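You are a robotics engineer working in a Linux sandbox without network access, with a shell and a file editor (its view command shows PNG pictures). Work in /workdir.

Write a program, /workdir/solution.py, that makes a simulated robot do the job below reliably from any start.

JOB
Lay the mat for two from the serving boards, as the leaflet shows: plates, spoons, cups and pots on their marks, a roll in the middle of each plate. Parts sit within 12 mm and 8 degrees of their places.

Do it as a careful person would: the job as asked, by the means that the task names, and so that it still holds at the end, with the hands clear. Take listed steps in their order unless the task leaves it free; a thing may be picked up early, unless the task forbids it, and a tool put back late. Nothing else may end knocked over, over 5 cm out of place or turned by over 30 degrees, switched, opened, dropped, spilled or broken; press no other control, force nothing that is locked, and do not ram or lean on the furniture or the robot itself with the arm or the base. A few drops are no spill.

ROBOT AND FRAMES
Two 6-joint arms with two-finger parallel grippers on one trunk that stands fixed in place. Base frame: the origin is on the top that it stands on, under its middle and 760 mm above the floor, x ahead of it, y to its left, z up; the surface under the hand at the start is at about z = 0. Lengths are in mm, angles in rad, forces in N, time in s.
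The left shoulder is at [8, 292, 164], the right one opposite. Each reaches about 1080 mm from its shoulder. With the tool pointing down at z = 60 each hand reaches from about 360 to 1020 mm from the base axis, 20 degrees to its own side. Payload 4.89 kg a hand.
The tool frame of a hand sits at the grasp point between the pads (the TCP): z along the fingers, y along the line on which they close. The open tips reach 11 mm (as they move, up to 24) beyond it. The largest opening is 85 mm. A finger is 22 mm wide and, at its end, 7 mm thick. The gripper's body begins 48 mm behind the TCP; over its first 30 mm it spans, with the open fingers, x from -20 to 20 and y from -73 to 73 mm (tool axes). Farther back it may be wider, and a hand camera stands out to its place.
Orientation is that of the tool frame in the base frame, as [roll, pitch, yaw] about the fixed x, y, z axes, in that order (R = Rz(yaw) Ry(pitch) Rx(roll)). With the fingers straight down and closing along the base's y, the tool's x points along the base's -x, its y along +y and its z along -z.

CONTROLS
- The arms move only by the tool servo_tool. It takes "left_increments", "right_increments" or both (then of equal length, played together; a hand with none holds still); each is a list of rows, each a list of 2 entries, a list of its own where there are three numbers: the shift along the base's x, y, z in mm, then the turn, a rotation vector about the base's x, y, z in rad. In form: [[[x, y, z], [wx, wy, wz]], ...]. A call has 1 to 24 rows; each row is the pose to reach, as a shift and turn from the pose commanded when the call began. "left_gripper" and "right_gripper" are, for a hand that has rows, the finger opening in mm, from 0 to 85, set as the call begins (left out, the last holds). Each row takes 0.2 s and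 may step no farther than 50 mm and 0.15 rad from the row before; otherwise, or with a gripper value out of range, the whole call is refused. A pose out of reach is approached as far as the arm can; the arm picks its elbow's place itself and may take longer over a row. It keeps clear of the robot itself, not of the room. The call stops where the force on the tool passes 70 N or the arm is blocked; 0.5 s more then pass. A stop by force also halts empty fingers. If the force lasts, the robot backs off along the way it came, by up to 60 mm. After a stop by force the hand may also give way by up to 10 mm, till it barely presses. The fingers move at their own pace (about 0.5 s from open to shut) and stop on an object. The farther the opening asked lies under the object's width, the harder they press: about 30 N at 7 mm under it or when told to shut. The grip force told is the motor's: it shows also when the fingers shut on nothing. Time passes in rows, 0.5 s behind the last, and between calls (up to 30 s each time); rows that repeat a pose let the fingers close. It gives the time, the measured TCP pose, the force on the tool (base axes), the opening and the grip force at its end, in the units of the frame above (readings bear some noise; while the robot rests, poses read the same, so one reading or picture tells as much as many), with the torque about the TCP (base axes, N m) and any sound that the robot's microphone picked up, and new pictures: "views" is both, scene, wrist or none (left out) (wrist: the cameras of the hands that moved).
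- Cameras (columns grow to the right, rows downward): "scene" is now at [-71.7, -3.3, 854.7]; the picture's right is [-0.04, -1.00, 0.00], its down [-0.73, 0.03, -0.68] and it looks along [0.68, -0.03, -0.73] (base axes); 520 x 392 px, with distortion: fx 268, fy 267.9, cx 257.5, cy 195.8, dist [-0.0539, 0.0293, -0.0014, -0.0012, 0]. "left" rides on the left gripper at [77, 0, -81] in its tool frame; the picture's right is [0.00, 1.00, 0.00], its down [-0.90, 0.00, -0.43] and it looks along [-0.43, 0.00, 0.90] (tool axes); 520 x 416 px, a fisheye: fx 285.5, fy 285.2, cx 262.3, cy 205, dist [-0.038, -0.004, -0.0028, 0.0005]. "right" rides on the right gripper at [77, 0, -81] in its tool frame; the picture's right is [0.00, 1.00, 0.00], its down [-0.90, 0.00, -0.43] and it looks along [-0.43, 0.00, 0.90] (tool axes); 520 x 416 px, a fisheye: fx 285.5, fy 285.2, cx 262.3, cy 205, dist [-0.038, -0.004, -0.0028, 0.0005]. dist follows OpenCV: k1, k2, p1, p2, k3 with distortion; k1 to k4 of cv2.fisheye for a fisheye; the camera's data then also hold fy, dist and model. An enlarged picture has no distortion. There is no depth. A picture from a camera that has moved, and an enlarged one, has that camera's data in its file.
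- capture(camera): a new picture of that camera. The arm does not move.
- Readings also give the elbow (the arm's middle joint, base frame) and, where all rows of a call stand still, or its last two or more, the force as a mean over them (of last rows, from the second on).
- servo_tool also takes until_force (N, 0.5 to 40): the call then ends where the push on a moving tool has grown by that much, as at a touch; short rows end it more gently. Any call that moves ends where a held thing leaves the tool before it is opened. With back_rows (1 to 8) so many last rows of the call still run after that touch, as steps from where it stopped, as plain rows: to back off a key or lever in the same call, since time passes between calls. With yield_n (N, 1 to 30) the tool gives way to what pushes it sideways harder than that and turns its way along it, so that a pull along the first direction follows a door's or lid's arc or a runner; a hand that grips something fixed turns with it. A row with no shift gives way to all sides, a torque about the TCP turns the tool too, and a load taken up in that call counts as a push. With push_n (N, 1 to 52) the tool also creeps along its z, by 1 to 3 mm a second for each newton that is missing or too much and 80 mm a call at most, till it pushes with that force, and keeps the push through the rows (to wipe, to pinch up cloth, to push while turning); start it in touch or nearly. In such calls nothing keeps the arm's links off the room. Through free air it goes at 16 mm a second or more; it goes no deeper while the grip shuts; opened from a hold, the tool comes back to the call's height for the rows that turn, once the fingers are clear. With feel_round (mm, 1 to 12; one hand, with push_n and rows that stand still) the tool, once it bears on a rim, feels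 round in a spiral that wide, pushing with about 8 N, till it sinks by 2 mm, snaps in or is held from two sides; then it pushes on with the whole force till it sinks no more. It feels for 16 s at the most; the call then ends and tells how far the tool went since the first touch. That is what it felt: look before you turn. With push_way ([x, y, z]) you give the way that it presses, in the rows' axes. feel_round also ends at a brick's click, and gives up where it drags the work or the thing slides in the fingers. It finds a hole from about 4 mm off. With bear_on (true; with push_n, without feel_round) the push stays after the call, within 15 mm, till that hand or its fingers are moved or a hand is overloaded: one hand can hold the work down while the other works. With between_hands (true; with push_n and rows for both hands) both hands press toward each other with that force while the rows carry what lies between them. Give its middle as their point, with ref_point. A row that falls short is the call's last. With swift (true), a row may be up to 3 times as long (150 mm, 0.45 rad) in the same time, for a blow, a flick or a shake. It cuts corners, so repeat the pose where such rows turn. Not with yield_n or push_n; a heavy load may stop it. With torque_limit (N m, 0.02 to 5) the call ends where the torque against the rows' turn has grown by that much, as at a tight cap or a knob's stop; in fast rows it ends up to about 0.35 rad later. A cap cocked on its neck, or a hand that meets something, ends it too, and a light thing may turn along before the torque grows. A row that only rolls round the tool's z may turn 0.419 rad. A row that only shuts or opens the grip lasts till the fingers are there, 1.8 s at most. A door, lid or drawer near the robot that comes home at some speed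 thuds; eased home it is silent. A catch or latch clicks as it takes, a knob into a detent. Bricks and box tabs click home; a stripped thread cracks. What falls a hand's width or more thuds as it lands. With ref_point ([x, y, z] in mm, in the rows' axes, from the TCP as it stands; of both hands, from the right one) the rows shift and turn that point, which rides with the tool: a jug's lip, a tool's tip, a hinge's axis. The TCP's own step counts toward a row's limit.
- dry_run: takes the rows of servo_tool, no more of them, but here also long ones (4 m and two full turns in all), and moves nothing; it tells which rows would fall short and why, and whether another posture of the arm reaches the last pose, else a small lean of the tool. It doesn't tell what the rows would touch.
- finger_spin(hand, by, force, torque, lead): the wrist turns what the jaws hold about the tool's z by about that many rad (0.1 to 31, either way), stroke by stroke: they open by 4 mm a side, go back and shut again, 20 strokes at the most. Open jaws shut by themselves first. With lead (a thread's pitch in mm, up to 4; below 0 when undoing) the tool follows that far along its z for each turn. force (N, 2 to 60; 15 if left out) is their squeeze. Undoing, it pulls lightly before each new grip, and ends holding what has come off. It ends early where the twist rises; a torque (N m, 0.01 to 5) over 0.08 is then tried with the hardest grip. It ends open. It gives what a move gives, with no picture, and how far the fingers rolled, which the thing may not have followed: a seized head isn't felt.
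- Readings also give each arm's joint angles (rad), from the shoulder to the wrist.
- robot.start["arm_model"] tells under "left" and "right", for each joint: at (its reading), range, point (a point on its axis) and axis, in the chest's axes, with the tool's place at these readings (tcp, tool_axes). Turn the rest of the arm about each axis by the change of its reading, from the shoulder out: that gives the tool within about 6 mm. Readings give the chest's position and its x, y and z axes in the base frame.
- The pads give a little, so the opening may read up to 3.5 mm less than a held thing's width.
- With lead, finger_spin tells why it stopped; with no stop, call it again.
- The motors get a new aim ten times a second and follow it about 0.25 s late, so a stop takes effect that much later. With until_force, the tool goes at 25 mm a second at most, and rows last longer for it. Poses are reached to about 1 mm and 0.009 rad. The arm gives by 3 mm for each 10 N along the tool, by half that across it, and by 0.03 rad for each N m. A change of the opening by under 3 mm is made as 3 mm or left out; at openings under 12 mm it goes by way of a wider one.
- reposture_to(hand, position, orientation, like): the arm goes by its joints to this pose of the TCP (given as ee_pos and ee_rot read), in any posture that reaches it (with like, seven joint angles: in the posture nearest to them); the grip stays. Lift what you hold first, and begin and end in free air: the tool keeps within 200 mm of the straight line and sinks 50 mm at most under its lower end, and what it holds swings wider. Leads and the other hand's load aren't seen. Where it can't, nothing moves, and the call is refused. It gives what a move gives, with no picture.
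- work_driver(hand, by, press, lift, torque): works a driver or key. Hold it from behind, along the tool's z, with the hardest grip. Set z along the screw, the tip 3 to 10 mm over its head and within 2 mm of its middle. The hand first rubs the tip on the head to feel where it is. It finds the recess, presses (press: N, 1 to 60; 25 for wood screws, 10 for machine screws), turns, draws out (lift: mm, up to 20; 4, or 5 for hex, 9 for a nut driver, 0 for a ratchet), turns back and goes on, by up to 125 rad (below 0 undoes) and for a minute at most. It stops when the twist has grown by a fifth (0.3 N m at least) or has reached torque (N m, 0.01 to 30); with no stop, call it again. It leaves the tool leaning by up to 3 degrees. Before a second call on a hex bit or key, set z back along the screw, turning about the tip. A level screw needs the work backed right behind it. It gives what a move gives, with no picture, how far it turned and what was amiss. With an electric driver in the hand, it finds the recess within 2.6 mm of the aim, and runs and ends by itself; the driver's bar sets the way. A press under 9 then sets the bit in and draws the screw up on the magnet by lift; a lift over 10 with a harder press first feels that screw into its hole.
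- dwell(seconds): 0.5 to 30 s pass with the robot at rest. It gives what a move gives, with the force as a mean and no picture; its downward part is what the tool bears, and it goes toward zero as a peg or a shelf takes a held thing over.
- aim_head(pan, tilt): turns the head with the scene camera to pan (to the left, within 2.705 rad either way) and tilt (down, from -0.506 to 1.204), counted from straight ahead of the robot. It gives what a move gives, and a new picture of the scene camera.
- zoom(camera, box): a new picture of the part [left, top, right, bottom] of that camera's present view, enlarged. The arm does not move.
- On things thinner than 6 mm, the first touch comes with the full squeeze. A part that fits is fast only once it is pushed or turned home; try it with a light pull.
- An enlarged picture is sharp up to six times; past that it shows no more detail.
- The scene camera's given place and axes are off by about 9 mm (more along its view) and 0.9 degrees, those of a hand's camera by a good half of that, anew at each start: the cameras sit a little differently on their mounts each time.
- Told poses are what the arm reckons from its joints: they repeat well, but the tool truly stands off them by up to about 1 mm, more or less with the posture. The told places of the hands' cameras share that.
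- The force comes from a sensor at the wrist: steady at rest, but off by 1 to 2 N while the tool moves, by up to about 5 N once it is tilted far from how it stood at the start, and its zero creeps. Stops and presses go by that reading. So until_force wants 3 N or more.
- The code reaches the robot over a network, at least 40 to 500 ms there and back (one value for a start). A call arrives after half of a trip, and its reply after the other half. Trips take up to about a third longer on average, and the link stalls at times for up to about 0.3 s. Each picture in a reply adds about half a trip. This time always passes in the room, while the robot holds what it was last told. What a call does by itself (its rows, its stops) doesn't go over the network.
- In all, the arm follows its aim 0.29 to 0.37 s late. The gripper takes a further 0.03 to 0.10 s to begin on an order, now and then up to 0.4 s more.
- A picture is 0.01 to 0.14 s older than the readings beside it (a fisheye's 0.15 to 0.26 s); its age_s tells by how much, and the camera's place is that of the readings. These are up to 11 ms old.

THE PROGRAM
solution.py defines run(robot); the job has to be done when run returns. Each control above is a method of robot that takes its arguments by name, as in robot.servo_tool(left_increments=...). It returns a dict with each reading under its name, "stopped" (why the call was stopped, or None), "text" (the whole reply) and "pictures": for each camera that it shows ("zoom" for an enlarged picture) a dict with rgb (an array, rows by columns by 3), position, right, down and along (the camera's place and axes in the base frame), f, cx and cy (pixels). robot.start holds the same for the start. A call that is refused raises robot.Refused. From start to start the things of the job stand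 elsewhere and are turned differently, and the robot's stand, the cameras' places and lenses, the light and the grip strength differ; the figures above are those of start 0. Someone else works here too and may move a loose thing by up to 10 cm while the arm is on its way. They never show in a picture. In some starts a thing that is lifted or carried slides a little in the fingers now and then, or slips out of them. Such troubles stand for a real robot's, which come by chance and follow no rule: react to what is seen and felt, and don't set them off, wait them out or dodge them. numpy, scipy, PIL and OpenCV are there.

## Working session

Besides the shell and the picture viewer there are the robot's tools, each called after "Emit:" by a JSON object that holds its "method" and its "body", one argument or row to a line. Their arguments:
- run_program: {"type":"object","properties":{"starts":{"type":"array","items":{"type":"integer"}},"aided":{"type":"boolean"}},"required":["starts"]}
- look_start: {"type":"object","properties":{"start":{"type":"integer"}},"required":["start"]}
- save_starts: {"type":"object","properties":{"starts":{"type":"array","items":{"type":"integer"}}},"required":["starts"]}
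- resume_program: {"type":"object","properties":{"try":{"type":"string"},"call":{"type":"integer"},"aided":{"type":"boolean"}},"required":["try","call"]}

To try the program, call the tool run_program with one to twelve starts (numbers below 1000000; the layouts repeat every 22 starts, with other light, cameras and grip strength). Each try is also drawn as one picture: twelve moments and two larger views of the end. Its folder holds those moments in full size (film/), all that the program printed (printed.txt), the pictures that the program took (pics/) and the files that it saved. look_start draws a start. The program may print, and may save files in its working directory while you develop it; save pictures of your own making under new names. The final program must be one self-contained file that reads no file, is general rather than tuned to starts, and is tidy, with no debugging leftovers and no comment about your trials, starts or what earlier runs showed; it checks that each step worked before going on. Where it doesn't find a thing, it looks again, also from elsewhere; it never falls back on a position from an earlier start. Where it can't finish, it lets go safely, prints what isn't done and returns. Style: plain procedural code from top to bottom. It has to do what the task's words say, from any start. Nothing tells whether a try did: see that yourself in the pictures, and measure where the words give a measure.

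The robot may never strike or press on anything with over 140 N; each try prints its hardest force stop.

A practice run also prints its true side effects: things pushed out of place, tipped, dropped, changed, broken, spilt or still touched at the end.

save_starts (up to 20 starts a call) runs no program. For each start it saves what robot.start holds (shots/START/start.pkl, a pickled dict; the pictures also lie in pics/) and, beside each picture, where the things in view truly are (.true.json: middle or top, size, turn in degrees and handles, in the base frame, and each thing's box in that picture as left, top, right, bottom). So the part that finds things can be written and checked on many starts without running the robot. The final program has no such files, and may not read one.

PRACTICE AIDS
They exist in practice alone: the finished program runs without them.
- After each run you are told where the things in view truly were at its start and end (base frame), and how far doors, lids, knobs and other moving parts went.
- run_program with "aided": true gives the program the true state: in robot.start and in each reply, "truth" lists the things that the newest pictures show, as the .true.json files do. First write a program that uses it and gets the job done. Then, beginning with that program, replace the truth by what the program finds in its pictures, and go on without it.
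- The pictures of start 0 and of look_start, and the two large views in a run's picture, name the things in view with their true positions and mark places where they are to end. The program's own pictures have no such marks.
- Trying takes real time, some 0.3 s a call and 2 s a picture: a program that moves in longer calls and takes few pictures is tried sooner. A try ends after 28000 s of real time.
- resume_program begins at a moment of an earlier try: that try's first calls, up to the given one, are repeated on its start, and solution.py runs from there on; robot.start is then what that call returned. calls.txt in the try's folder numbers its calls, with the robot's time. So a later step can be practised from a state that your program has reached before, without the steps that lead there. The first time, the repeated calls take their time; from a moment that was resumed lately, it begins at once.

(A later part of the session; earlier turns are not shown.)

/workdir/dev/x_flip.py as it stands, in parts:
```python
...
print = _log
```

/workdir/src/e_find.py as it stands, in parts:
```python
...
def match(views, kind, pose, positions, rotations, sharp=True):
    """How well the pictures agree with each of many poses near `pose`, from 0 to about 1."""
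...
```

Emit:
{"method": "run_program", "body": {
  "starts": [5,8,13,19],
  "aided": true
}}

```text
start 5: the program ran to its end; ended at 4177 s after 1459 calls; force stops 0; side effects: none; picture: runs/058_start5/film.png
truly, at the start (base frame, mm): dinner plate middle [646.0, -544.0, 22.0], turned -87.0 degrees; table spoon middle [691.0, -337.0, 14.0], turned -41.0 degrees; steel cup middle [829.0, -376.0, 44.0], turned -138.0 degrees; bread roll middle [882.0, -514.0, 28.0], turned -70.0 degrees; salt pot middle [847.0, -606.0, 45.0], turned -81.0 degrees; dinner plate middle [669.0, 461.0, 22.0], turned 3.0 degrees; table spoon middle [720.0, 305.0, 16.0], turned 180.0 degrees; steel cup middle [894.0, 267.0, 43.0], turned 179.0 degrees; bread roll middle [894.0, 413.0, 28.0], turned 138.0 degrees; toothpick pot middle [862.0, 534.0, 45.0], turned -93.0 degrees; table laying leaflet middle [535.0, -40.0, 143.0], turned 90.0 degrees; left serving board middle [725.0, -510.0, 4.0], turned 90.0 degrees; toothpick tube middle [263.0, -211.0, 11.0], turned -44.0 degrees; printed table mat middle [760.0, -40.0, 2.0], turned 90.0 degrees; bag of snacks middle [296.0, -96.0, 32.0]; lid middle [249.0, -226.0, 11.0], turned -44.0 degrees
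truly, at the end (base frame, mm): dinner plate middle [787.0, -227.0, 18.0], turned -73.0 degrees; table spoon middle [800.0, -77.0, 12.0], turned 180.0 degrees; steel cup middle [628.0, -406.0, 44.0], turned 139.0 degrees; bread roll middle [787.0, -226.0, 27.0], turned 90.0 degrees; salt pot middle [642.0, -318.0, 41.0], turned 80.0 degrees; dinner plate middle [791.0, 77.0, 18.0], turned -99.0 degrees; table spoon middle [799.0, 223.0, 12.0], turned 180.0 degrees; steel cup middle [651.0, 220.0, 40.0], turned 89.0 degrees; bread roll middle [788.0, 77.0, 27.0], turned 90.0 degrees; toothpick pot middle [643.0, -2.0, 41.0], turned -135.0 degrees; left serving board middle [725.0, -510.0, 4.0], turned 90.0 degrees; right serving board middle [740.0, 430.0, 4.0], turned 90.0 degrees; red cloth middle [408.0, -651.0, 13.0], its own corners [[357.0, -520.0, 3.0], [330.0, -669.0, 6.0], [351.0, -742.0, 23.0], [466.0, -549.0, 21.0]], 51% lying open
solution.py:1530: RuntimeWarning: invalid value encountered in arccos
  _log("     %-13s" % key[1], p, "yaw %.1f tilt %.0f sc %.2f" % (np.degrees(yaw_of(r[:, 0])), np.degrees(np.arccos(min(r[2, 2], 1))), _SC[key[1]] or 0), "ON" if on_mark(job, key) else "  ", e)

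start 8: the program ran to its end; ended at 3029 s after 1359 calls; force stops 0; side effects: none; picture: runs/058_start8/film.png
truly, at the start (base frame, mm): dinner plate middle [675.0, -643.0, 22.0], turned 90.0 degrees; table spoon middle [705.0, -485.0, 16.0], turned 180.0 degrees; steel cup middle [853.0, -478.0, 44.0], turned -171.0 degrees; bread roll middle [850.0, -731.0, 28.0], turned 89.0 degrees; salt pot middle [887.0, -653.0, 45.0], turned -98.0 degrees; dinner plate middle [690.0, 363.0, 22.0], turned 90.0 degrees; table spoon middle [705.0, 196.0, 16.0], turned -5.0 degrees; steel cup middle [893.0, 201.0, 44.0], turned -180.0 degrees; bread roll middle [866.0, 347.0, 28.0], turned -16.0 degrees; toothpick pot middle [858.0, 472.0, 45.0], turned -11.0 degrees; table laying leaflet middle [535.0, -140.0, 143.0], turned 90.0 degrees; toothpick tube middle [263.0, -311.0, 11.0], turned -44.0 degrees; lid middle [249.0, -326.0, 11.0], turned -44.0 degrees; bag of snacks middle [296.0, -196.0, 32.0]; printed table mat middle [760.0, -140.0, 2.0], turned 90.0 degrees; bag of rolls middle [253.0, -20.0, 30.0]
truly, at the end (base frame, mm): dinner plate middle [789.0, -319.0, 18.0], turned 91.0 degrees; table spoon middle [798.0, -176.0, 12.0], turned 180.0 degrees; steel cup middle [652.0, -177.0, 40.0], turned -124.0 degrees; bread roll middle [787.0, -321.0, 27.0], turned 91.0 degrees; salt pot middle [642.0, -415.0, 41.0], turned 53.0 degrees; dinner plate middle [785.0, -18.0, 18.0], turned -25.0 degrees; table spoon middle [797.0, 125.0, 12.0], turned 179.0 degrees; steel cup middle [646.0, 116.0, 40.0], turned 123.0 degrees; bread roll middle [785.0, -18.0, 27.0], turned 91.0 degrees; toothpick pot middle [641.0, -101.0, 41.0], turned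 -54.0 degrees; orange flask middle [600.0, 555.0, 124.0], turned -90.0 degrees; left serving board middle [725.0, -610.0, 4.0], turned 90.0 degrees; right serving board middle [740.0, 330.0, 4.0], turned 90.0 degrees
solution.py:1530: RuntimeWarning: invalid value encountered in arccos
  _log("     %-13s" % key[1], p, "yaw %.1f tilt %.0f sc %.2f" % (np.degrees(yaw_of(r[:, 0])), np.degrees(np.arccos(min(r[2, 2], 1))), _SC[key[1]] or 0), "ON" if on_mark(job, key) else "  ", e)

start 13: the program ran to its end; ended at 3963 s after 1573 calls; force stops 0; side effects: none; picture: runs/058_start13/film.png
truly, at the start (base frame, mm): dinner plate middle [675.0, -543.0, 22.0], turned 90.0 degrees; table spoon middle [644.0, -335.0, 13.0], turned -41.0 degrees; steel cup middle [877.0, -366.0, 44.0], turned 23.0 degrees; bread roll middle [855.0, -480.0, 28.0], turned -180.0 degrees; salt pot middle [773.0, -374.0, 45.0], turned -20.0 degrees; dinner plate middle [690.0, 463.0, 22.0], turned 90.0 degrees; table spoon middle [676.0, 276.0, 13.0], turned -162.0 degrees; steel cup middle [899.0, 282.0, 44.0], turned 145.0 degrees; bread roll middle [869.0, 422.0, 28.0], turned -177.0 degrees; toothpick pot middle [891.0, 558.0, 45.0], turned -169.0 degrees; table laying leaflet middle [535.0, -40.0, 143.0], turned 90.0 degrees; printed table mat middle [760.0, -40.0, 2.0], turned 90.0 degrees; left serving board middle [725.0, -510.0, 4.0], turned 90.0 degrees; right serving board middle [740.0, 430.0, 4.0], turned 90.0 degrees; red cloth middle [408.0, -651.0, 13.0], its own corners [[357.0, -520.0, 3.0], [331.0, -669.0, 6.0], [351.0, -742.0, 23.0], [466.0, -549.0, 21.0]], 51% lying open; bag of rolls middle [253.0, 80.0, 30.0]
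truly, at the end (base frame, mm): dinner plate middle [788.0, -220.0, 18.0], turned 105.0 degrees; table spoon middle [797.0, -76.0, 12.0], turned 179.0 degrees; steel cup middle [830.0, -602.0, 44.0], turned -59.0 degrees; bread roll middle [786.0, -222.0, 27.0], turned 90.0 degrees; salt pot middle [636.0, -404.0, 26.0], turned -45.0 degrees; dinner plate middle [785.0, 81.0, 18.0], turned 119.0 degrees; table spoon middle [798.0, 225.0, 12.0], turned -180.0 degrees; steel cup middle [654.0, 221.0, 40.0], turned 69.0 degrees; bread roll middle [870.0, 450.0, 34.0], turned -158.0 degrees; toothpick pot middle [640.0, 0.0, 41.0], turned 129.0 degrees; left serving board middle [725.0, -510.0, 4.0], turned 90.0 degrees; right serving board middle [740.0, 430.0, 4.0], turned 90.0 degrees; red cloth middle [408.0, -651.0, 13.0], its own corners [[357.0, -520.0, 3.0], [331.0, -669.0, 6.0], [351.0, -742.0, 23.0], [466.0, -549.0, 21.0]], 51% lying open
solution.py:1530: RuntimeWarning: invalid value encountered in arccos
  _log("     %-13s" % key[1], p, "yaw %.1f tilt %.0f sc %.2f" % (np.degrees(yaw_of(r[:, 0])), np.degrees(np.arccos(min(r[2, 2], 1))), _SC[key[1]] or 0), "ON" if on_mark(job, key) else "  ", e)

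start 19: the program ran to its end; ended at 2878 s after 1304 calls; force stops 0; side effects: none; picture: runs/058_start19/film.png
truly, at the start (base frame, mm): dinner plate middle [647.0, -567.0, 22.0], turned -81.0 degrees; table spoon middle [700.0, -387.0, 16.0], turned -180.0 degrees; steel cup middle [850.0, -396.0, 44.0], turned 90.0 degrees; bread roll middle [851.0, -481.0, 28.0], turned -180.0 degrees; salt pot middle [836.0, -637.0, 45.0], turned 32.0 degrees; dinner plate middle [690.0, 463.0, 22.0], turned 90.0 degrees; table spoon middle [669.0, 276.0, 13.0], turned -169.0 degrees; steel cup middle [900.0, 281.0, 44.0], turned -38.0 degrees; bread roll middle [870.0, 400.0, 28.0], turned 180.0 degrees; toothpick pot middle [855.0, 543.0, 45.0], turned -65.0 degrees; table laying leaflet middle [535.0, -40.0, 143.0], turned 90.0 degrees; printed table mat middle [760.0, -40.0, 2.0], turned 90.0 degrees; bag of rolls middle [253.0, 80.0, 30.0]; toothpick tube middle [263.0, -211.0, 11.0], turned -44.0 degrees; lid middle [249.0, -226.0, 11.0], turned -44.0 degrees; left serving board middle [721.0, -512.0, 4.0], turned 90.0 degrees
truly, at the end (base frame, mm): dinner plate middle [787.0, -225.0, 18.0], turned -69.0 degrees; table spoon middle [798.0, -76.0, 12.0], turned 180.0 degrees; steel cup middle [650.0, -76.0, 40.0], turned -28.0 degrees; bread roll middle [787.0, -223.0, 27.0], turned 90.0 degrees; salt pot middle [642.0, -318.0, 41.0], turned -114.0 degrees; dinner plate middle [789.0, 82.0, 18.0], turned 121.0 degrees; table spoon middle [799.0, 224.0, 12.0], turned 180.0 degrees; steel cup middle [653.0, 221.0, 40.0], turned -158.0 degrees; bread roll middle [787.0, 79.0, 27.0], turned 89.0 degrees; toothpick pot middle [642.0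, 0.0, 41.0], turned -94.0 degrees; left serving board middle [721.0, -512.0, 4.0], turned 90.0 degrees; right serving board middle [740.0, 430.0, 4.0], turned 90.0 degrees
solution.py:1530: RuntimeWarning: invalid value encountered in arccos
  _log("     %-13s" % key[1], p, "yaw %.1f tilt %.0f sc %.2f" % (np.degrees(yaw_of(r[:, 0])), np.degrees(np.arccos(min(r[2, 2], 1))), _SC[key[1]] or 0), "ON" if on_mark(job, key) else "  ", e)
```

```bash
cd /workdir; cat > dev/flipsum.py <<'E'
import re,sys,glob
for d in sorted(glob.glob('/workdir/runs/%s'%sys.argv[1])):
    print('==',d); last={}; pend=None
    for l in open(d+'/log.txt'):
        m=re.match(r'\[(\d+)\] +locate (\w)',l)
        if m: hand=m.group(2)
        m=re.match(r'\[\d+\] +(cup|salt pot|toothpick pot|roll) +\[(.*?)\] yaw \S+ tilt (\S+) sc (\S+) (ON)? *(?:err \[(.*?)\] yaw \S+ tilt (\d+))?',l)
        if m: last[hand,m.group(1)]='t%s/%s sc%s e%s'%(m.group(3),m.group(7),m.group(4),m.group(6) and int(sum(float(x)**2 for x in m.group(6).split())**.5))
        m=re.match(r"\[(\d+)\] MOVE \('(\w)\w*', '(.*?)'\) cost (\d+) \[(.*?)\] -> \[(.*?)\]",l)
        f=lambda s:','.join(str(int(float(x))) for x in s.split())
        if m and m.group(3) not in('plate','spoon'): print(m.group(1),m.group(2),m.group(3)[:4],last.get((m.group(2),m.group(3))),'c'+m.group(4),f(m.group(5)),'>',f(m.group(6)))
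        elif re.search('FLIPPED|looking again|not done|is laid',l): print('   ',l.strip()[:70].replace('; looking again',''))
E
python dev/flipsum.py '058_start[85]'
```

```text
== /workdir/runs/058_start5
69 r cup t180/0 sc0.33 e1 c190 828,-377,43 > 670,-38,31
275 r cup t90/86 sc0.34 e1 c159 670,-39,28 > 674,-418,35
319 r cup t90/86 sc0.29 e0 c79 673,-418,32 > 626,-406,42
    [323] the cup is not where it was seen
370 r cup t90/86 sc0.28 e0 c79 673,-418,32 > 626,-406,42
    [395] FLIPPED cup
414 r cup t180/180 sc0.18 e19 c123 636,-391,44 > 626,-418,35
    [419] the cup is not where it was seen
    [500] the right cup is not to be seen
    [580] the right cup is not to be seen
    [660] the right cup is not to be seen
707 l cup t174/8 sc0.25 e2 c127 893,264,43 > 738,411,35
742 l cup t90/85 sc0.33 e1 c125 739,408,33 > 762,387,35
    [746] the cup is not where it was seen
784 l cup t90/85 sc0.30 e1 c125 739,408,32 > 762,387,35
819 l cup t90/85 sc0.29 e1 c37 763,388,33 > 651,223,40
    [823] the cup is not where it was seen
861 l cup t90/85 sc0.31 e1 c38 763,388,33 > 651,223,40
    [897] FLIPPED cup
897 l cup t180/180 sc0.26 e5 c128 648,226,40 > 650,339,35
    [901] the cup is not where it was seen
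940 l cup t180/180 sc0.23 e4 c128 648,225,40 > 654,339,35
976 l cup t90/85 sc0.31 e1 c30 650,334,32 > 651,223,40
1012 l toot t0/0 sc0.37 e1 c38 861,533,43 > 641,-1,41
1039 r salt t180/0 sc0.35 e0 c136 846,-606,45 > 794,-610,26
    [1043] the salt pot is not where it was seen
1090 r salt t180/0 sc0.36 e0 c137 846,-606,45 > 794,-610,26
    [1115] FLIPPED salt pot
    [1200] the right salt pot is not to be seen
    [1280] the right salt pot is not to be seen
1327 r salt t90/90 sc0.41 e2 c63 797,-618,25 > 641,-317,41
1372 r roll t0/0 sc0.59 e1 c61 880,-514,29 > 785,-224,26
1409 l roll t0/0 sc0.51 e1 c41 893,412,26 > 788,77,26
    [1459] not done: cup (right)
== /workdir/runs/058_start8
307 r cup t180/0 sc0.38 e2 c125 851,-479,43 > 853,-530,35
    [311] the cup is not where it was seen
358 r cup t180/0 sc0.37 e2 c125 850,-479,43 > 853,-530,35
402 r cup t90/85 sc0.25 e1 c127 851,-528,32 > 817,-530,35
447 r cup t90/85 sc0.26 e1 c38 817,-531,33 > 651,-176,40
    [451] the cup is not where it was seen
498 r cup t90/85 sc0.25 e1 c38 817,-531,33 > 651,-176,40
    [542] FLIPPED cup
542 r cup t180/180 sc0.22 e3 c150 650,-180,40 > 697,-518,35
587 r cup t90/85 sc0.28 e1 c115 699,-516,32 > 673,-530,42
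631 r cup t0/0 sc0.42 e3 c28 671,-531,42 > 651,-176,40
667 l cup t180/0 sc0.38 e2 c122 890,201,42 > 690,264,35
    [671] the cup is not where it was seen
709 l cup t180/0 sc0.37 e2 c125 890,201,43 > 762,252,35
744 l cup t90/85 sc0.26 e0 c124 757,252,32 > 738,276,35
    [748] the cup is not where it was seen
786 l cup t90/85 sc0.25 e0 c124 757,252,33 > 738,276,35
821 l cup t90/85 sc0.23 e1 c40 736,275,33 > 651,124,40
    [825] the cup is not where it was seen
863 l cup t90/85 sc0.24 e1 c41 736,275,33 > 651,124,40
900 l cup t90/85 sc0.27 e7 c60 640,79,36 > 651,124,40
    [904] the cup is not where it was seen
942 l cup t90/85 sc0.25 e7 c60 639,79,35 > 651,124,40
978 l cup t180/0 sc0.39 e3 c127 644,117,37 > 642,240,35
    [982] the cup is not where it was seen
1020 l toot t0/0 sc0.53 e1 c45 856,473,44 > 641,-100,41
1056 r salt t180/0 sc0.27 e1 c125 886,-653,45 > 865,-590,26
    [1060] the salt pot is not where it was seen
1098 r salt t180/0 sc0.29 e1 c125 886,-653,45 > 865,-590,26
1133 r salt t76/90 sc0.28 e2 c21 861,-588,28 > 640,-417,41
    [1158] FLIPPED salt pot
1168 r salt t180/180 sc0.49 e1 c123 638,-424,41 > 637,-506,26
    [1172] the salt pot is not where it was seen
1210 r salt t180/180 sc0.50 e1 c123 637,-424,41 > 637,-506,26
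1245 r salt t90/90 sc0.48 e2 c30 641,-509,28 > 640,-417,41
1281 r roll t0/0 sc0.55 e1 c41 848,-731,27 > 786,-321,26
1309 l roll t0/0 sc0.58 e1 c50 864,347,29 > 784,-19,26
    [1359] not done: cup (left)
```

```bash
cd /workdir && ls && wc -l src/*.py && ls runs | tail -30
```

```text
body.py
dev
kin.py
lib0.py
mont.py
pics
runs
shots
show.py
showd.py
solution.py
src
start0
summ.py
summ.txt
t1.py
t2.py
t3.py
v
  260 src/a_base.py
  114 src/b_views.py
   89 src/c_mat.py
  313 src/e_find.py
  374 src/f_plan.py
  324 src/g_job.py
 1474 total
048_start8
048_start9
049_start58
050_start6
051_start6
052_start6
053_start13
054_start14
054_start17
054_start8
054_start9
055_start58
056_start100
056_start101
056_start102
056_start103
056_start104
056_start105
056_start94
056_start95
056_start96
056_start97
056_start98
056_start99
057_start120
057_start98
058_start13
058_start19
058_start5
058_start8
```

```bash
cd /workdir && cat src/a_base.py src/b_views.py src/c_mat.py
```

```text
"""Lay the table mat for two in the leaflet's order: plates, spoons, cups, pots, rolls.

Each hand calibrates its camera on the mat's print and then serves the place on its own side.
Before every move the side is surveyed; the first part that is off its mark is fetched, and the
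next survey checks it. Lengths are in mm, angles in rad, all in the robot's base frame.
"""
from collections import namedtuple
from itertools import product
from types import SimpleNamespace

import cv2
import numpy as np
from scipy.optimize import least_squares
from scipy.spatial import cKDTree
from scipy.spatial.transform import Rotation

SIDE = {"right": -1, "left": 1}
UP = np.array([0.0, 0.0, 1.0])
DOWN = np.diag([-1.0, 1.0, -1.0])


class Trouble(Exception):
    """A step did not go as planned."""


# ---------------------------------------------------------------- geometry

def turn(axis, angle):
    """Rotation matrices about the axis "x", "y" or "z"."""
    return Rotation.from_rotvec(np.multiply.outer(angle, np.eye(3)["xyz".index(axis)])).as_matrix()


def spun(spin, rot):
    """A rotation, turned further by rotation vectors."""
    return Rotation.from_rotvec(spin).as_matrix() @ rot


def heading(angle):
    """Level unit vectors."""
    return np.stack([np.cos(angle), np.sin(angle), np.zeros_like(angle)], -1)


def length(v):
    return np.sqrt((v * v).sum(-1))


def unit(v):
    return v / (length(v)[..., None] + 1e-9)


def wrap(angle, period=2 * np.pi):
    return (angle + period / 2) % period - period / 2


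def angle_between(a, b):
    """The angle of the rotation from a to b."""
    return np.arccos(np.clip(((a * b).sum((-1, -2)) - 1) / 2, -1, 1))


def into_frame(frame, points):
    """Points as seen from a level frame (x, y, z, yaw)."""
    return (points - frame[:3]) @ turn("z", frame[3])


def from_frame(frame, points):
    return np.asarray(points, float) @ turn("z", frame[3]).T + frame[:3]


def placed(pose, points):
    """Points given in a body's frame, for one pose (position, rotation) of it or for rows of poses."""
    return pose[0][..., None, :] + points @ np.swapaxes(pose[1], -1, -2)


def compose(pose, inner):
    """The pose of something that has the pose `inner` in a body's frame."""
    return pose[0] + pose[1] @ inner[0], pose[1] @ inner[1]


def chain(*paths):
    """Poses and rows of poses, joined into one path."""
    return (np.concatenate([np.reshape(p[0], (-1, 3)) for p in paths]),
            np.concatenate([np.reshape(p[1], (-1, 3, 3)) for p in paths]))


def raised(pose, height):
    return pose[0] + np.multiply.outer(height, UP), pose[1]


def yaw_of(direction):
    return np.arctan2(direction[..., 1], direction[..., 0])


# ---------------------------------------------------------------- the arms

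# The left arm; the right one is its mirror image.
SHOULDER = np.array([60.0, 420.0, 164.0])
UPPER_ARM, FOREARM, ARM_OFFSET, WRIST_LINK, TOOL_LENGTH = 425.0, 392.0, 134.0, 100.0, 242.0
JOINT_LOW = np.array([-1.6, -0.9, 0.22, -0.6, 0.55, -2.98])
JOINT_HIGH = np.array([1.4, 1.6, 2.6, 4.0, 2.6, 2.98])


def arm_joints(hand, pos, rot):
    """Joint angles, elbow up, for rows of tool poses."""
    mirror = np.array([1, SIDE[hand], 1])
    tool_x, tool_z = rot[:, :, 0] * mirror, rot[:, :, 2] * mirror
    wrist = pos * mirror - TOOL_LENGTH * tool_z - SHOULDER
    swing = -np.arctan2(wrist[:, 1], wrist[:, 0]) - np.arcsin(
        np.minimum(ARM_OFFSET / length(wrist[:, :2]), 1))
    ahead, aside = heading(-swing), heading(np.pi / 2 - swing)
    dip = np.arctan2(-(tool_z * ahead).sum(1), -tool_z[:, 2])
    link = np.cos(dip)[:, None] * ahead - np.sin(dip)[:, None] * UP
    wrist = wrist - WRIST_LINK * link
    out, high = (wrist * ahead).sum(1), wrist[:, 2]
    bend = np.arccos(np.clip(
        (out ** 2 + high ** 2 - UPPER_ARM ** 2 - FOREARM ** 2) / (2 * UPPER_ARM * FOREARM), -1, 1))
    lean = np.arctan2(out, high) - np.arctan2(FOREARM * np.sin(bend), UPPER_ARM + FOREARM * np.cos(bend))
    nod = np.arccos(np.clip(-(tool_z * aside).sum(1), -1, 1))
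    roll = np.arctan2((np.cross(link, tool_x) * tool_z).sum(1), -(link * tool_x).sum(1))
    return np.stack([swing, lean, bend, lean + bend - dip, nod, roll], 1)


def arm_shape(hand, joints):
    """Tool positions, tool rotations and the points elbow, wrist 1, 2, 3 for rows of joint angles."""
    swing, lean, bend, flex, nod, roll = (joints[:, i, None] for i in range(6))
    ahead, aside = heading(-swing[:, 0]), heading(np.pi / 2 - swing[:, 0])
    dip = lean + bend - flex
    link = np.cos(dip) * ahead - np.sin(dip) * UP
    tool_z = -np.cos(nod) * aside - np.sin(nod) * (np.sin(dip) * ahead + np.cos(dip) * UP)
    tool_x = -np.cos(roll) * link + np.sin(roll) * np.cross(tool_z, link)
    elbow = SHOULDER + UPPER_ARM * (np.sin(lean) * ahead + np.cos(lean) * UP)
    first = elbow + FOREARM * (np.sin(lean + bend) * ahead + np.cos(lean + bend) * UP)
    second = first - ARM_OFFSET * aside
    third = second + WRIST_LINK * link
    mirror = np.array([1, SIDE[hand], 1])
    tool_x, tool_z = tool_x * mirror, tool_z * mirror
    rot = np.stack([tool_x, np.cross(tool_z, tool_x), tool_z], 2)
    return third * mirror + TOOL_LENGTH * tool_z, rot, np.stack([elbow, first, second, third], 1) * mirror


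def tip_reach(opening):
    """How far the finger tips stand out beyond the grasp point."""
    return np.sqrt(57.0 ** 2 - (opening / 2 - 5.5) ** 2) - 32.3


def hand_balls(opening):
    """Balls (x, y, z, radius) in the tool frame that cover the hand, its camera and its wrist."""
    tip, half = tip_reach(opening), opening / 2
    knuckle = 63 + 14 * opening / 85
    balls = [(50, 0, -110, 20)] + [(0, 0, -back, 45) for back in (115, 145, 180, 215, 250, 280)]
    for side in (-1, 1):
        balls += [(x, side * (half + 3.5), tip - back, 4) for x in (-7, 0, 7) for back in (4, 10, 16)]
        balls += [(x, side * (half + 7), tip - back, 7.5) for x in (-4.5, 4.5) for back in (23, 33)]
        for x in (-6, 6):
            balls += [(x, side * (half + 16), tip - 50, 14), (x, side * ((half + knuckle) / 2 + 2), tip - 70, 15),
                      (x, side * (knuckle - 14), tip - 92, 15)]
        balls += [(0, side * 20, -70, 22), (-44, side * 8, -105, 26), (82, side * 8, -102, 27)]
    return np.array(balls)


def arm_balls(hand, path, opening):
    """Centres (for each pose of the path) and radii of balls that cover the hand and the forearm."""
    elbow, first, second, third = arm_shape(hand, arm_joints(hand, *path))[2].transpose(1, 0, 2)
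    links = [first + share * (elbow - first) for share in np.arange(0, 0.7, 0.08)]
    links += [first + share * (second - first) for share in (-0.2, 0.33, 0.66)]
    links += [second + share * (third - second) for share in (-0.25, 0.1, 0.5)]
    balls = hand_balls(opening)
    return (np.concatenate([placed(path, balls[:, :3]), np.stack(links, 1)], 1),
            np.r_[balls[:, 3], np.full(len(links), 46.0)])


def within_reach(hand, path):
    joints = arm_joints(hand, *path)
    return ((joints > JOINT_LOW) & (joints < JOINT_HIGH)).all(1)


def straight(*poses, spacing=12.0):
    """A path (positions, rotations) along straight lines through the poses."""
    pieces = []
    for start, end in zip(poses, poses[1:]):
        spin = Rotation.from_matrix(end[1] @ start[1].T).as_rotvec()
        share = np.linspace(0, 1, int(max(length(end[0] - start[0]), 150 * length(spin)) / spacing) + 2)[1:, None]
        pieces.append((start[0] + share * (end[0] - start[0]), spun(share * spin, start[1])))
    return chain(*pieces)


def by_joints(hand, start, end, rear=0.0):
    """The path between two poses on which all joints turn evenly, the arm rearing up by an angle meanwhile."""
    first, last = arm_joints(hand, *chain(start, end))
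    up = rear * np.array([0, -1, 0, -1, 0, 0])
    stops = [first, first + up, last + up, last]
    joints = [np.linspace(a, b, int(np.abs(b - a) @ [50, 50, 30, 15, 15, 10]) + 2) for a, b in zip(stops, stops[1:])]
    return arm_shape(hand, np.concatenate(joints))[:2]


# ---------------------------------------------------------------- commands

def hand_pose(job, hand):
    return (np.array(job.readings[hand + "_ee_pos"], float),
            Rotation.from_euler("xyz", job.readings[hand + "_ee_rot"]).as_matrix())


def holds(job, hand):
    """Whether the fingers press on something. The faint, unsteady force on a soft thing takes a few readings."""
    for _ in range(6):
        if job.readings[hand + "_finger_force"] > 0.45:
            return job.readings[hand + "_width"] > 0.9
        job.readings.update(job.robot.dwell(seconds=0.5))
    return False


def play(job, hand, poses, opening=None, **options):
    """Servo the hand through the poses. Gives the reason if it was stopped; a slide in the fingers is none."""
    if opening is not None:
        options[hand + "_gripper"] = float(opening)
    for _ in range(60):
        pos, rot = hand_pose(job, hand)
        rows = poses[:len(poses) if len(poses) <= 24 else min(24, len(poses) // 2)]
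        options[hand + "_increments"] = [
            [(p - pos).tolist(), Rotation.from_matrix(r @ rot.T).as_rotvec().tolist()] for p, r in rows]
        job.readings.update(job.robot.servo_tool(**options))
        stopped, (pos, rot) = job.readings["stopped"], hand_pose(job, hand)
        offsets = [length(p - pos) + 150 * angle_between(r, rot) for p, r in rows]
        if stopped and "left the tool" in stopped and holds(job, hand):
            poses = poses[np.argmin(offsets):]
        elif stopped or offsets[-1] > 15:
            return stopped or "it fell short"
        elif len(rows) == len(poses):
            return None
        else:
            poses = poses[len(rows):]
    return "it gets no farther"


def follow(job, hand, path, step=40.0, opening=None):
    """Run along a path in rows of at most `step` mm, starting and ending gently."""
    pos, rot = chain(hand_pose(job, hand), path)
    spins = Rotation.from_matrix(rot[1:] @ rot[:-1].transpose(0, 2, 1)).as_rotvec()
    cost = np.maximum(length(np.diff(pos, axis=0)) / step, length(spins) / min(0.13, step / 220)) + 1e-9
    marks = np.r_[0, np.cumsum(cost)]
    count = int(np.ceil(marks[-1])) + 2
    pace = np.minimum(1, 0.4 * np.minimum(np.arange(count) + 1, np.arange(count, 0, -1)))
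    poses = []
    for at in np.cumsum(pace) / pace.sum() * marks[-1]:
        i = min(np.searchsorted(marks, at) - 1, len(cost) - 1)
        share = (at - marks[i]) / cost[i]
        poses.append((pos[i] + share * (pos[i + 1] - pos[i]), spun(share * spins[i], rot[i])))
    stopped = play(job, hand, poses + poses[-1:], opening)
    if stopped:
        raise Trouble(f"the {hand} hand was held up on its way ({stopped})")


def creep(job, hand, path, force, step=6.0):
    """Go slowly along a path until a touch. Gives how far the hand stopped short of its end."""
    poses = list(zip(*straight(hand_pose(job, hand), *zip(*path), spacing=step)))
    play(job, hand, poses, until_force=force)
    return length(hand_pose(job, hand)[0] - poses[-1][0])


def set_fingers(job, hand, opening):
    play(job, hand, [hand_pose(job, hand)] * 4, opening)


# ---------------------------------------------------------------- pictures

# Tints, as the logarithms of red / green and green / blue under white light.
STEEL, CRUST, GREEN = (0.0, 0.03), (0.28, 0.68), (-0.72, 0.57)
WOOD, MAT_RED, FLASK_ORANGE = (0.13, 0.28), (0.70, 0.08), (0.45, 0.56)


def make_view(picture, pose, opening, side):
    """A hand camera's picture with its corrected camera, its tints and edges, and where it sees freely."""
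    view = SimpleNamespace(
        told=(np.array(picture["position"], float), np.array([picture[k] for k in ("right", "down", "along")])),
        focal=np.array([picture["f"], picture.get("fy", picture["f"])]),
        middle=np.array([picture["cx"], picture["cy"]]),
        fisheye=picture["dist"] if picture.get("model") == "fisheye" else None)
    correct(view, side.correction)
    view.logs = np.log(cv2.GaussianBlur(picture["rgb"].astype(np.float32), (0, 0), 1.0) + 12)
    view.tint = -np.diff(view.logs, axis=2) - side.white
    view.free = np.zeros(view.logs.shape[:2], np.float32)
    view.free[3:-3, 3:-3] = 1
    for ball in hand_balls(opening):
        centre = pose[0] + pose[1] @ ball[:3]
        if ball[2] > -60:
            size = view.focal[0] * (ball[3] + 3) / ((centre - view.place) @ view.axes[2])
            cv2.circle(view.free, project(view, centre).astype(int).tolist(), int(size), 0, -1)
    leaflet = side.leaflet[(side.leaflet - view.place) @ view.axes[2] > 30]
    if view.fisheye is None and len(leaflet) > 2:
        cv2.fillConvexPoly(view.free, cv2.convexHull(project(view, leaflet).astype(np.int32)), 0)
    sharp = edge_field(view.logs, 0.012) * view.free[..., None]
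    view.edges = (cv2.GaussianBlur(sharp, (0, 0), 2.5), sharp)
    return view


def take_view(job, hand, wide=False):
    if wide:
        picture = job.robot.capture(camera=hand)["pictures"][hand]
    else:
        picture = job.robot.zoom(camera=hand, box=[122, 30, 402, 290])["pictures"]["zoom"]
    return make_view(picture, hand_pose(job, hand), job.readings[hand + "_width"], job.sides[hand])


def edge_field(image, faint):
    """Cosine and sine of twice the direction across the edges, scaled to at most 1 on an edge's crest."""
    across, down = cv2.Sobel(image, -1, 1, 0) / 8, cv2.Sobel(image, -1, 0, 1) / 8
    slope = np.sqrt((across ** 2 + down ** 2).sum(2)) + 1e-6
    scale = slope * (cv2.dilate(slope, np.ones((5, 5))) + faint)
    return np.dstack([(across ** 2 - down ** 2).sum(2) / scale, (2 * across * down).sum(2) / scale])


def edge_pattern(steps):
    """What the edge field shows on lines that run along these pixel steps."""
    across, down = unit(steps).T
    return np.stack([down ** 2 - across ** 2, -2 * across * down], 1)


def correct(view, correction):
    """Shift (mm) and turn (mrad) the told camera in its own axes."""
    view.place = view.told[0] + correction[:3] @ view.told[1]
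    view.axes = Rotation.from_rotvec(correction[3:] / 1000).as_matrix().T @ view.told[1]


def project(view, points):
    local = (points - view.place) @ view.axes.T
    flat = local[..., :2] / np.maximum(local[..., 2:], 1e-3)
    if view.fisheye is not None:
        radius = length(flat)[..., None] + 1e-9
        angle = np.arctan(radius)
        flat = flat / radius * angle * np.polyval([*view.fisheye[::-1], 1], angle ** 2)
    return np.clip(flat * view.focal + view.middle, -9999, 9999)


def sample(image, pixels):
    """The image's values at pixel positions; zero outside."""
    grid = pixels.reshape(-1, pixels.shape[-2], 2).astype(np.float32)
    return cv2.remap(image, grid, None, cv2.INTER_LINEAR).reshape(pixels.shape[:-1] + image.shape[2:])


def seeing(views, points):
    """The views that see all the points."""
    return [view for view in views if sample(view.free, project(view, points)).min() > 0.9]


def level_grid(low, high, cell, height):
    xs, ys = np.meshgrid(np.arange(low[0], high[0], cell), np.arange(low[1], high[1], cell), indexing="ij")
    return np.dstack([xs, ys, np.full(xs.shape, float(height))])


def tint_match(tint, wanted):
    """1 for the wanted tint, falling to 0 for others."""
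    return np.exp(-((tint - wanted) ** 2).sum(-1) / (2 * (0.09 + 0.13 * length(np.array(wanted))) ** 2))


def tint_map(views, grid, wanted):
    """How well the tint at each point of a grid matches, over the views that see it."""
    total, weight = 0.0, 0.01
    for view in views:
        pixels = project(view, grid)
        free = sample(view.free, pixels)
        total, weight = total + free * tint_match(sample(view.tint, pixels), wanted), weight + free
    return total / weight


def change_map(views, earlier, grid):
    """How much the pictures differ at each point of a grid from earlier ones of the same stations, up to 1."""
    total, weight = 0.0, 0.3
    for pair in zip(views, earlier):
        (new, old), (seen, seen_before) = ([sample(getattr(view, layer), project(view, grid)) for view in pair]
                                           for layer in ("logs", "free"))
        free = seen * seen_before > 0.9
        if free.any():
            change = length(new - old - np.median((new - old)[free], 0))
            total, weight = total + free * np.clip(change / 0.25 - 0.3, 0, 1), weight + free
    return cv2.GaussianBlur(np.float32(total / weight + np.zeros(grid.shape[:2])), (0, 0), 2.0)


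# ---------------------------------------------------------------- the mat and the boards

MAT_HALF, MAT_TOP = np.array([150.0, 310.0]), 4.0
BOARD_HALF, BOARD_TOP = np.array([170.0, 150.0]), 8.0
TABLE_AREA = (300, -1000), (1200, 1000)
# The print, from the mat's middle: ovals as (x, y, half length, half width).
PRINTED_OVALS = [(25.5, -182, 117, 117), (25.5, -182, 70, 70), (25.5, 118, 117, 117), (25.5, 118, 70, 70),
                 (-108.7, -36.4, 31, 31), (-108.7, 264, 31, 31), (-118.7, 39.6, 22, 22), (-118.6, -277.3, 22, 22),
                 (-20.5, -36.3, 29.2, 21.9), (-20.5, 264.2, 29.2, 21.9)]


def printed_lines():
    """Points on the mat's printed lines and the directions across them."""
    points, across = [], []
    for x, y, a, b in PRINTED_OVALS:
        circle = heading(np.linspace(0, 2 * np.pi, 48, endpoint=False))
        points.append(circle * [a, b, 0] + [x, y, 0])
        across.append(circle)
    for axis, side in product((0, 1), (-1, 1)):
        out, along = np.eye(3)[axis], np.eye(3)[1 - axis]
        middle = side * (MAT_HALF[axis] - 2.5) * out
        points.append(middle + np.linspace(-0.93, 0.93, 48)[:, None] * along * MAT_HALF[1 - axis])
        across.append(np.tile(out, (48, 1)))
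    return np.concatenate(points), np.concatenate(across)


def spot_sheet(views, tint, half, top, area):
    """The rough frame of the rectangle of this tint and half size that fits best in the area, or None."""
    grid = level_grid(*area, 4, top)
    tinted = tint_map(views, grid, tint)
    reach = 4 * int(length(half) / 4 + 8)
    patch = level_grid((-reach, -reach), (reach + 1, reach + 1), 4, 0)
    best, frame = 0.12, None
    for yaw in np.linspace(-0.6, 0.6, 41):
        beyond = (np.abs(patch @ turn("z", yaw))[..., :2] - half).max(2)
        shape = (beyond < 0) - 2.0 * ((beyond > 0) & (beyond < 16))
        fit = cv2.filter2D(tinted, -1, shape / (beyond < 0).sum(), borderType=cv2.BORDER_CONSTANT)
        if fit.max() > best:
            best, frame = fit.max(), np.r_[grid.reshape(-1, 3)[fit.argmax()], yaw]
    return frame


def fit_print(views, frame, correction=None):
    """Fit the mat's frame, and the camera's correction if one is given, to the printed lines.

    Gives both, and the share of the lines in view that were found where the fit puts them.
    """
    points, across = printed_lines()
    values = np.r_[frame[[0, 1, 3]], [] if correction is None else correction]

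    def frame_of(values):
        return np.array([values[0], values[1], MAT_TOP, values[2]])

    def pixels_of(values, shifts):
        for view in views:
            if correction is not None:
                correct(view, values[3:])
            yield project(view, from_frame(frame_of(values), points[:, None] + shifts[:, None] * across[:, None]))

    def misfits(values):
        parts = [((pixels[rows, 0] - seen) * normal).sum(1)
                 for pixels, (rows, seen, normal) in zip(pixels_of(values, np.zeros(1)), found)]
        return np.concatenate(parts + [values[3:] / 10])

    for reach in (18, 14, 9, 5, 3, 3):
        found, in_view = [], 0
        for view, pixels in zip(views, pixels_of(values, np.arange(-reach - 4, reach + 4.1, 0.25))):
            light, clear = sample(view.logs, pixels)[..., 1], sample(view.free, pixels).min(1) > 0.99
            ridge = light[:, 16:-16] - np.maximum(light[:, :-32], light[:, 32:])
            peak = np.where(ridge >= 0.7 * ridge.max(1, keepdims=True), light[:, 16:-16], 0).argmax(1) + 16
            rows = np.flatnonzero(clear & (ridge.max(1) > 0.15))
            onward = from_frame(frame_of(values), points[rows] + np.cross(UP, across[rows]))
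            along = project(view, onward) - pixels[rows, pixels.shape[1] // 2]
            found.append((rows, pixels[rows, peak[rows]], unit(along[:, ::-1] * [1, -1])))
            in_view += clear.sum()
        values = least_squares(misfits, values, loss="cauchy", f_scale=reach / 4, x_scale="jac").x
    share = (np.abs(misfits(values)) < 1.5).sum() / max(in_view, 200)
    return frame_of(values), values[3:], share


def ground(side, points):
    """The height of the board, the mat or the table under the points."""
    if side.board is None:
        return np.full(points.shape[:-1], BOARD_TOP)
    on_mat, on_board = ((np.abs(into_frame(frame, points)[..., :2]) < half + 3).all(-1)
                        for frame, half in ((side.mat, MAT_HALF), (side.board, BOARD_HALF)))
    return np.maximum(on_mat * MAT_TOP, on_board * BOARD_TOP)
```

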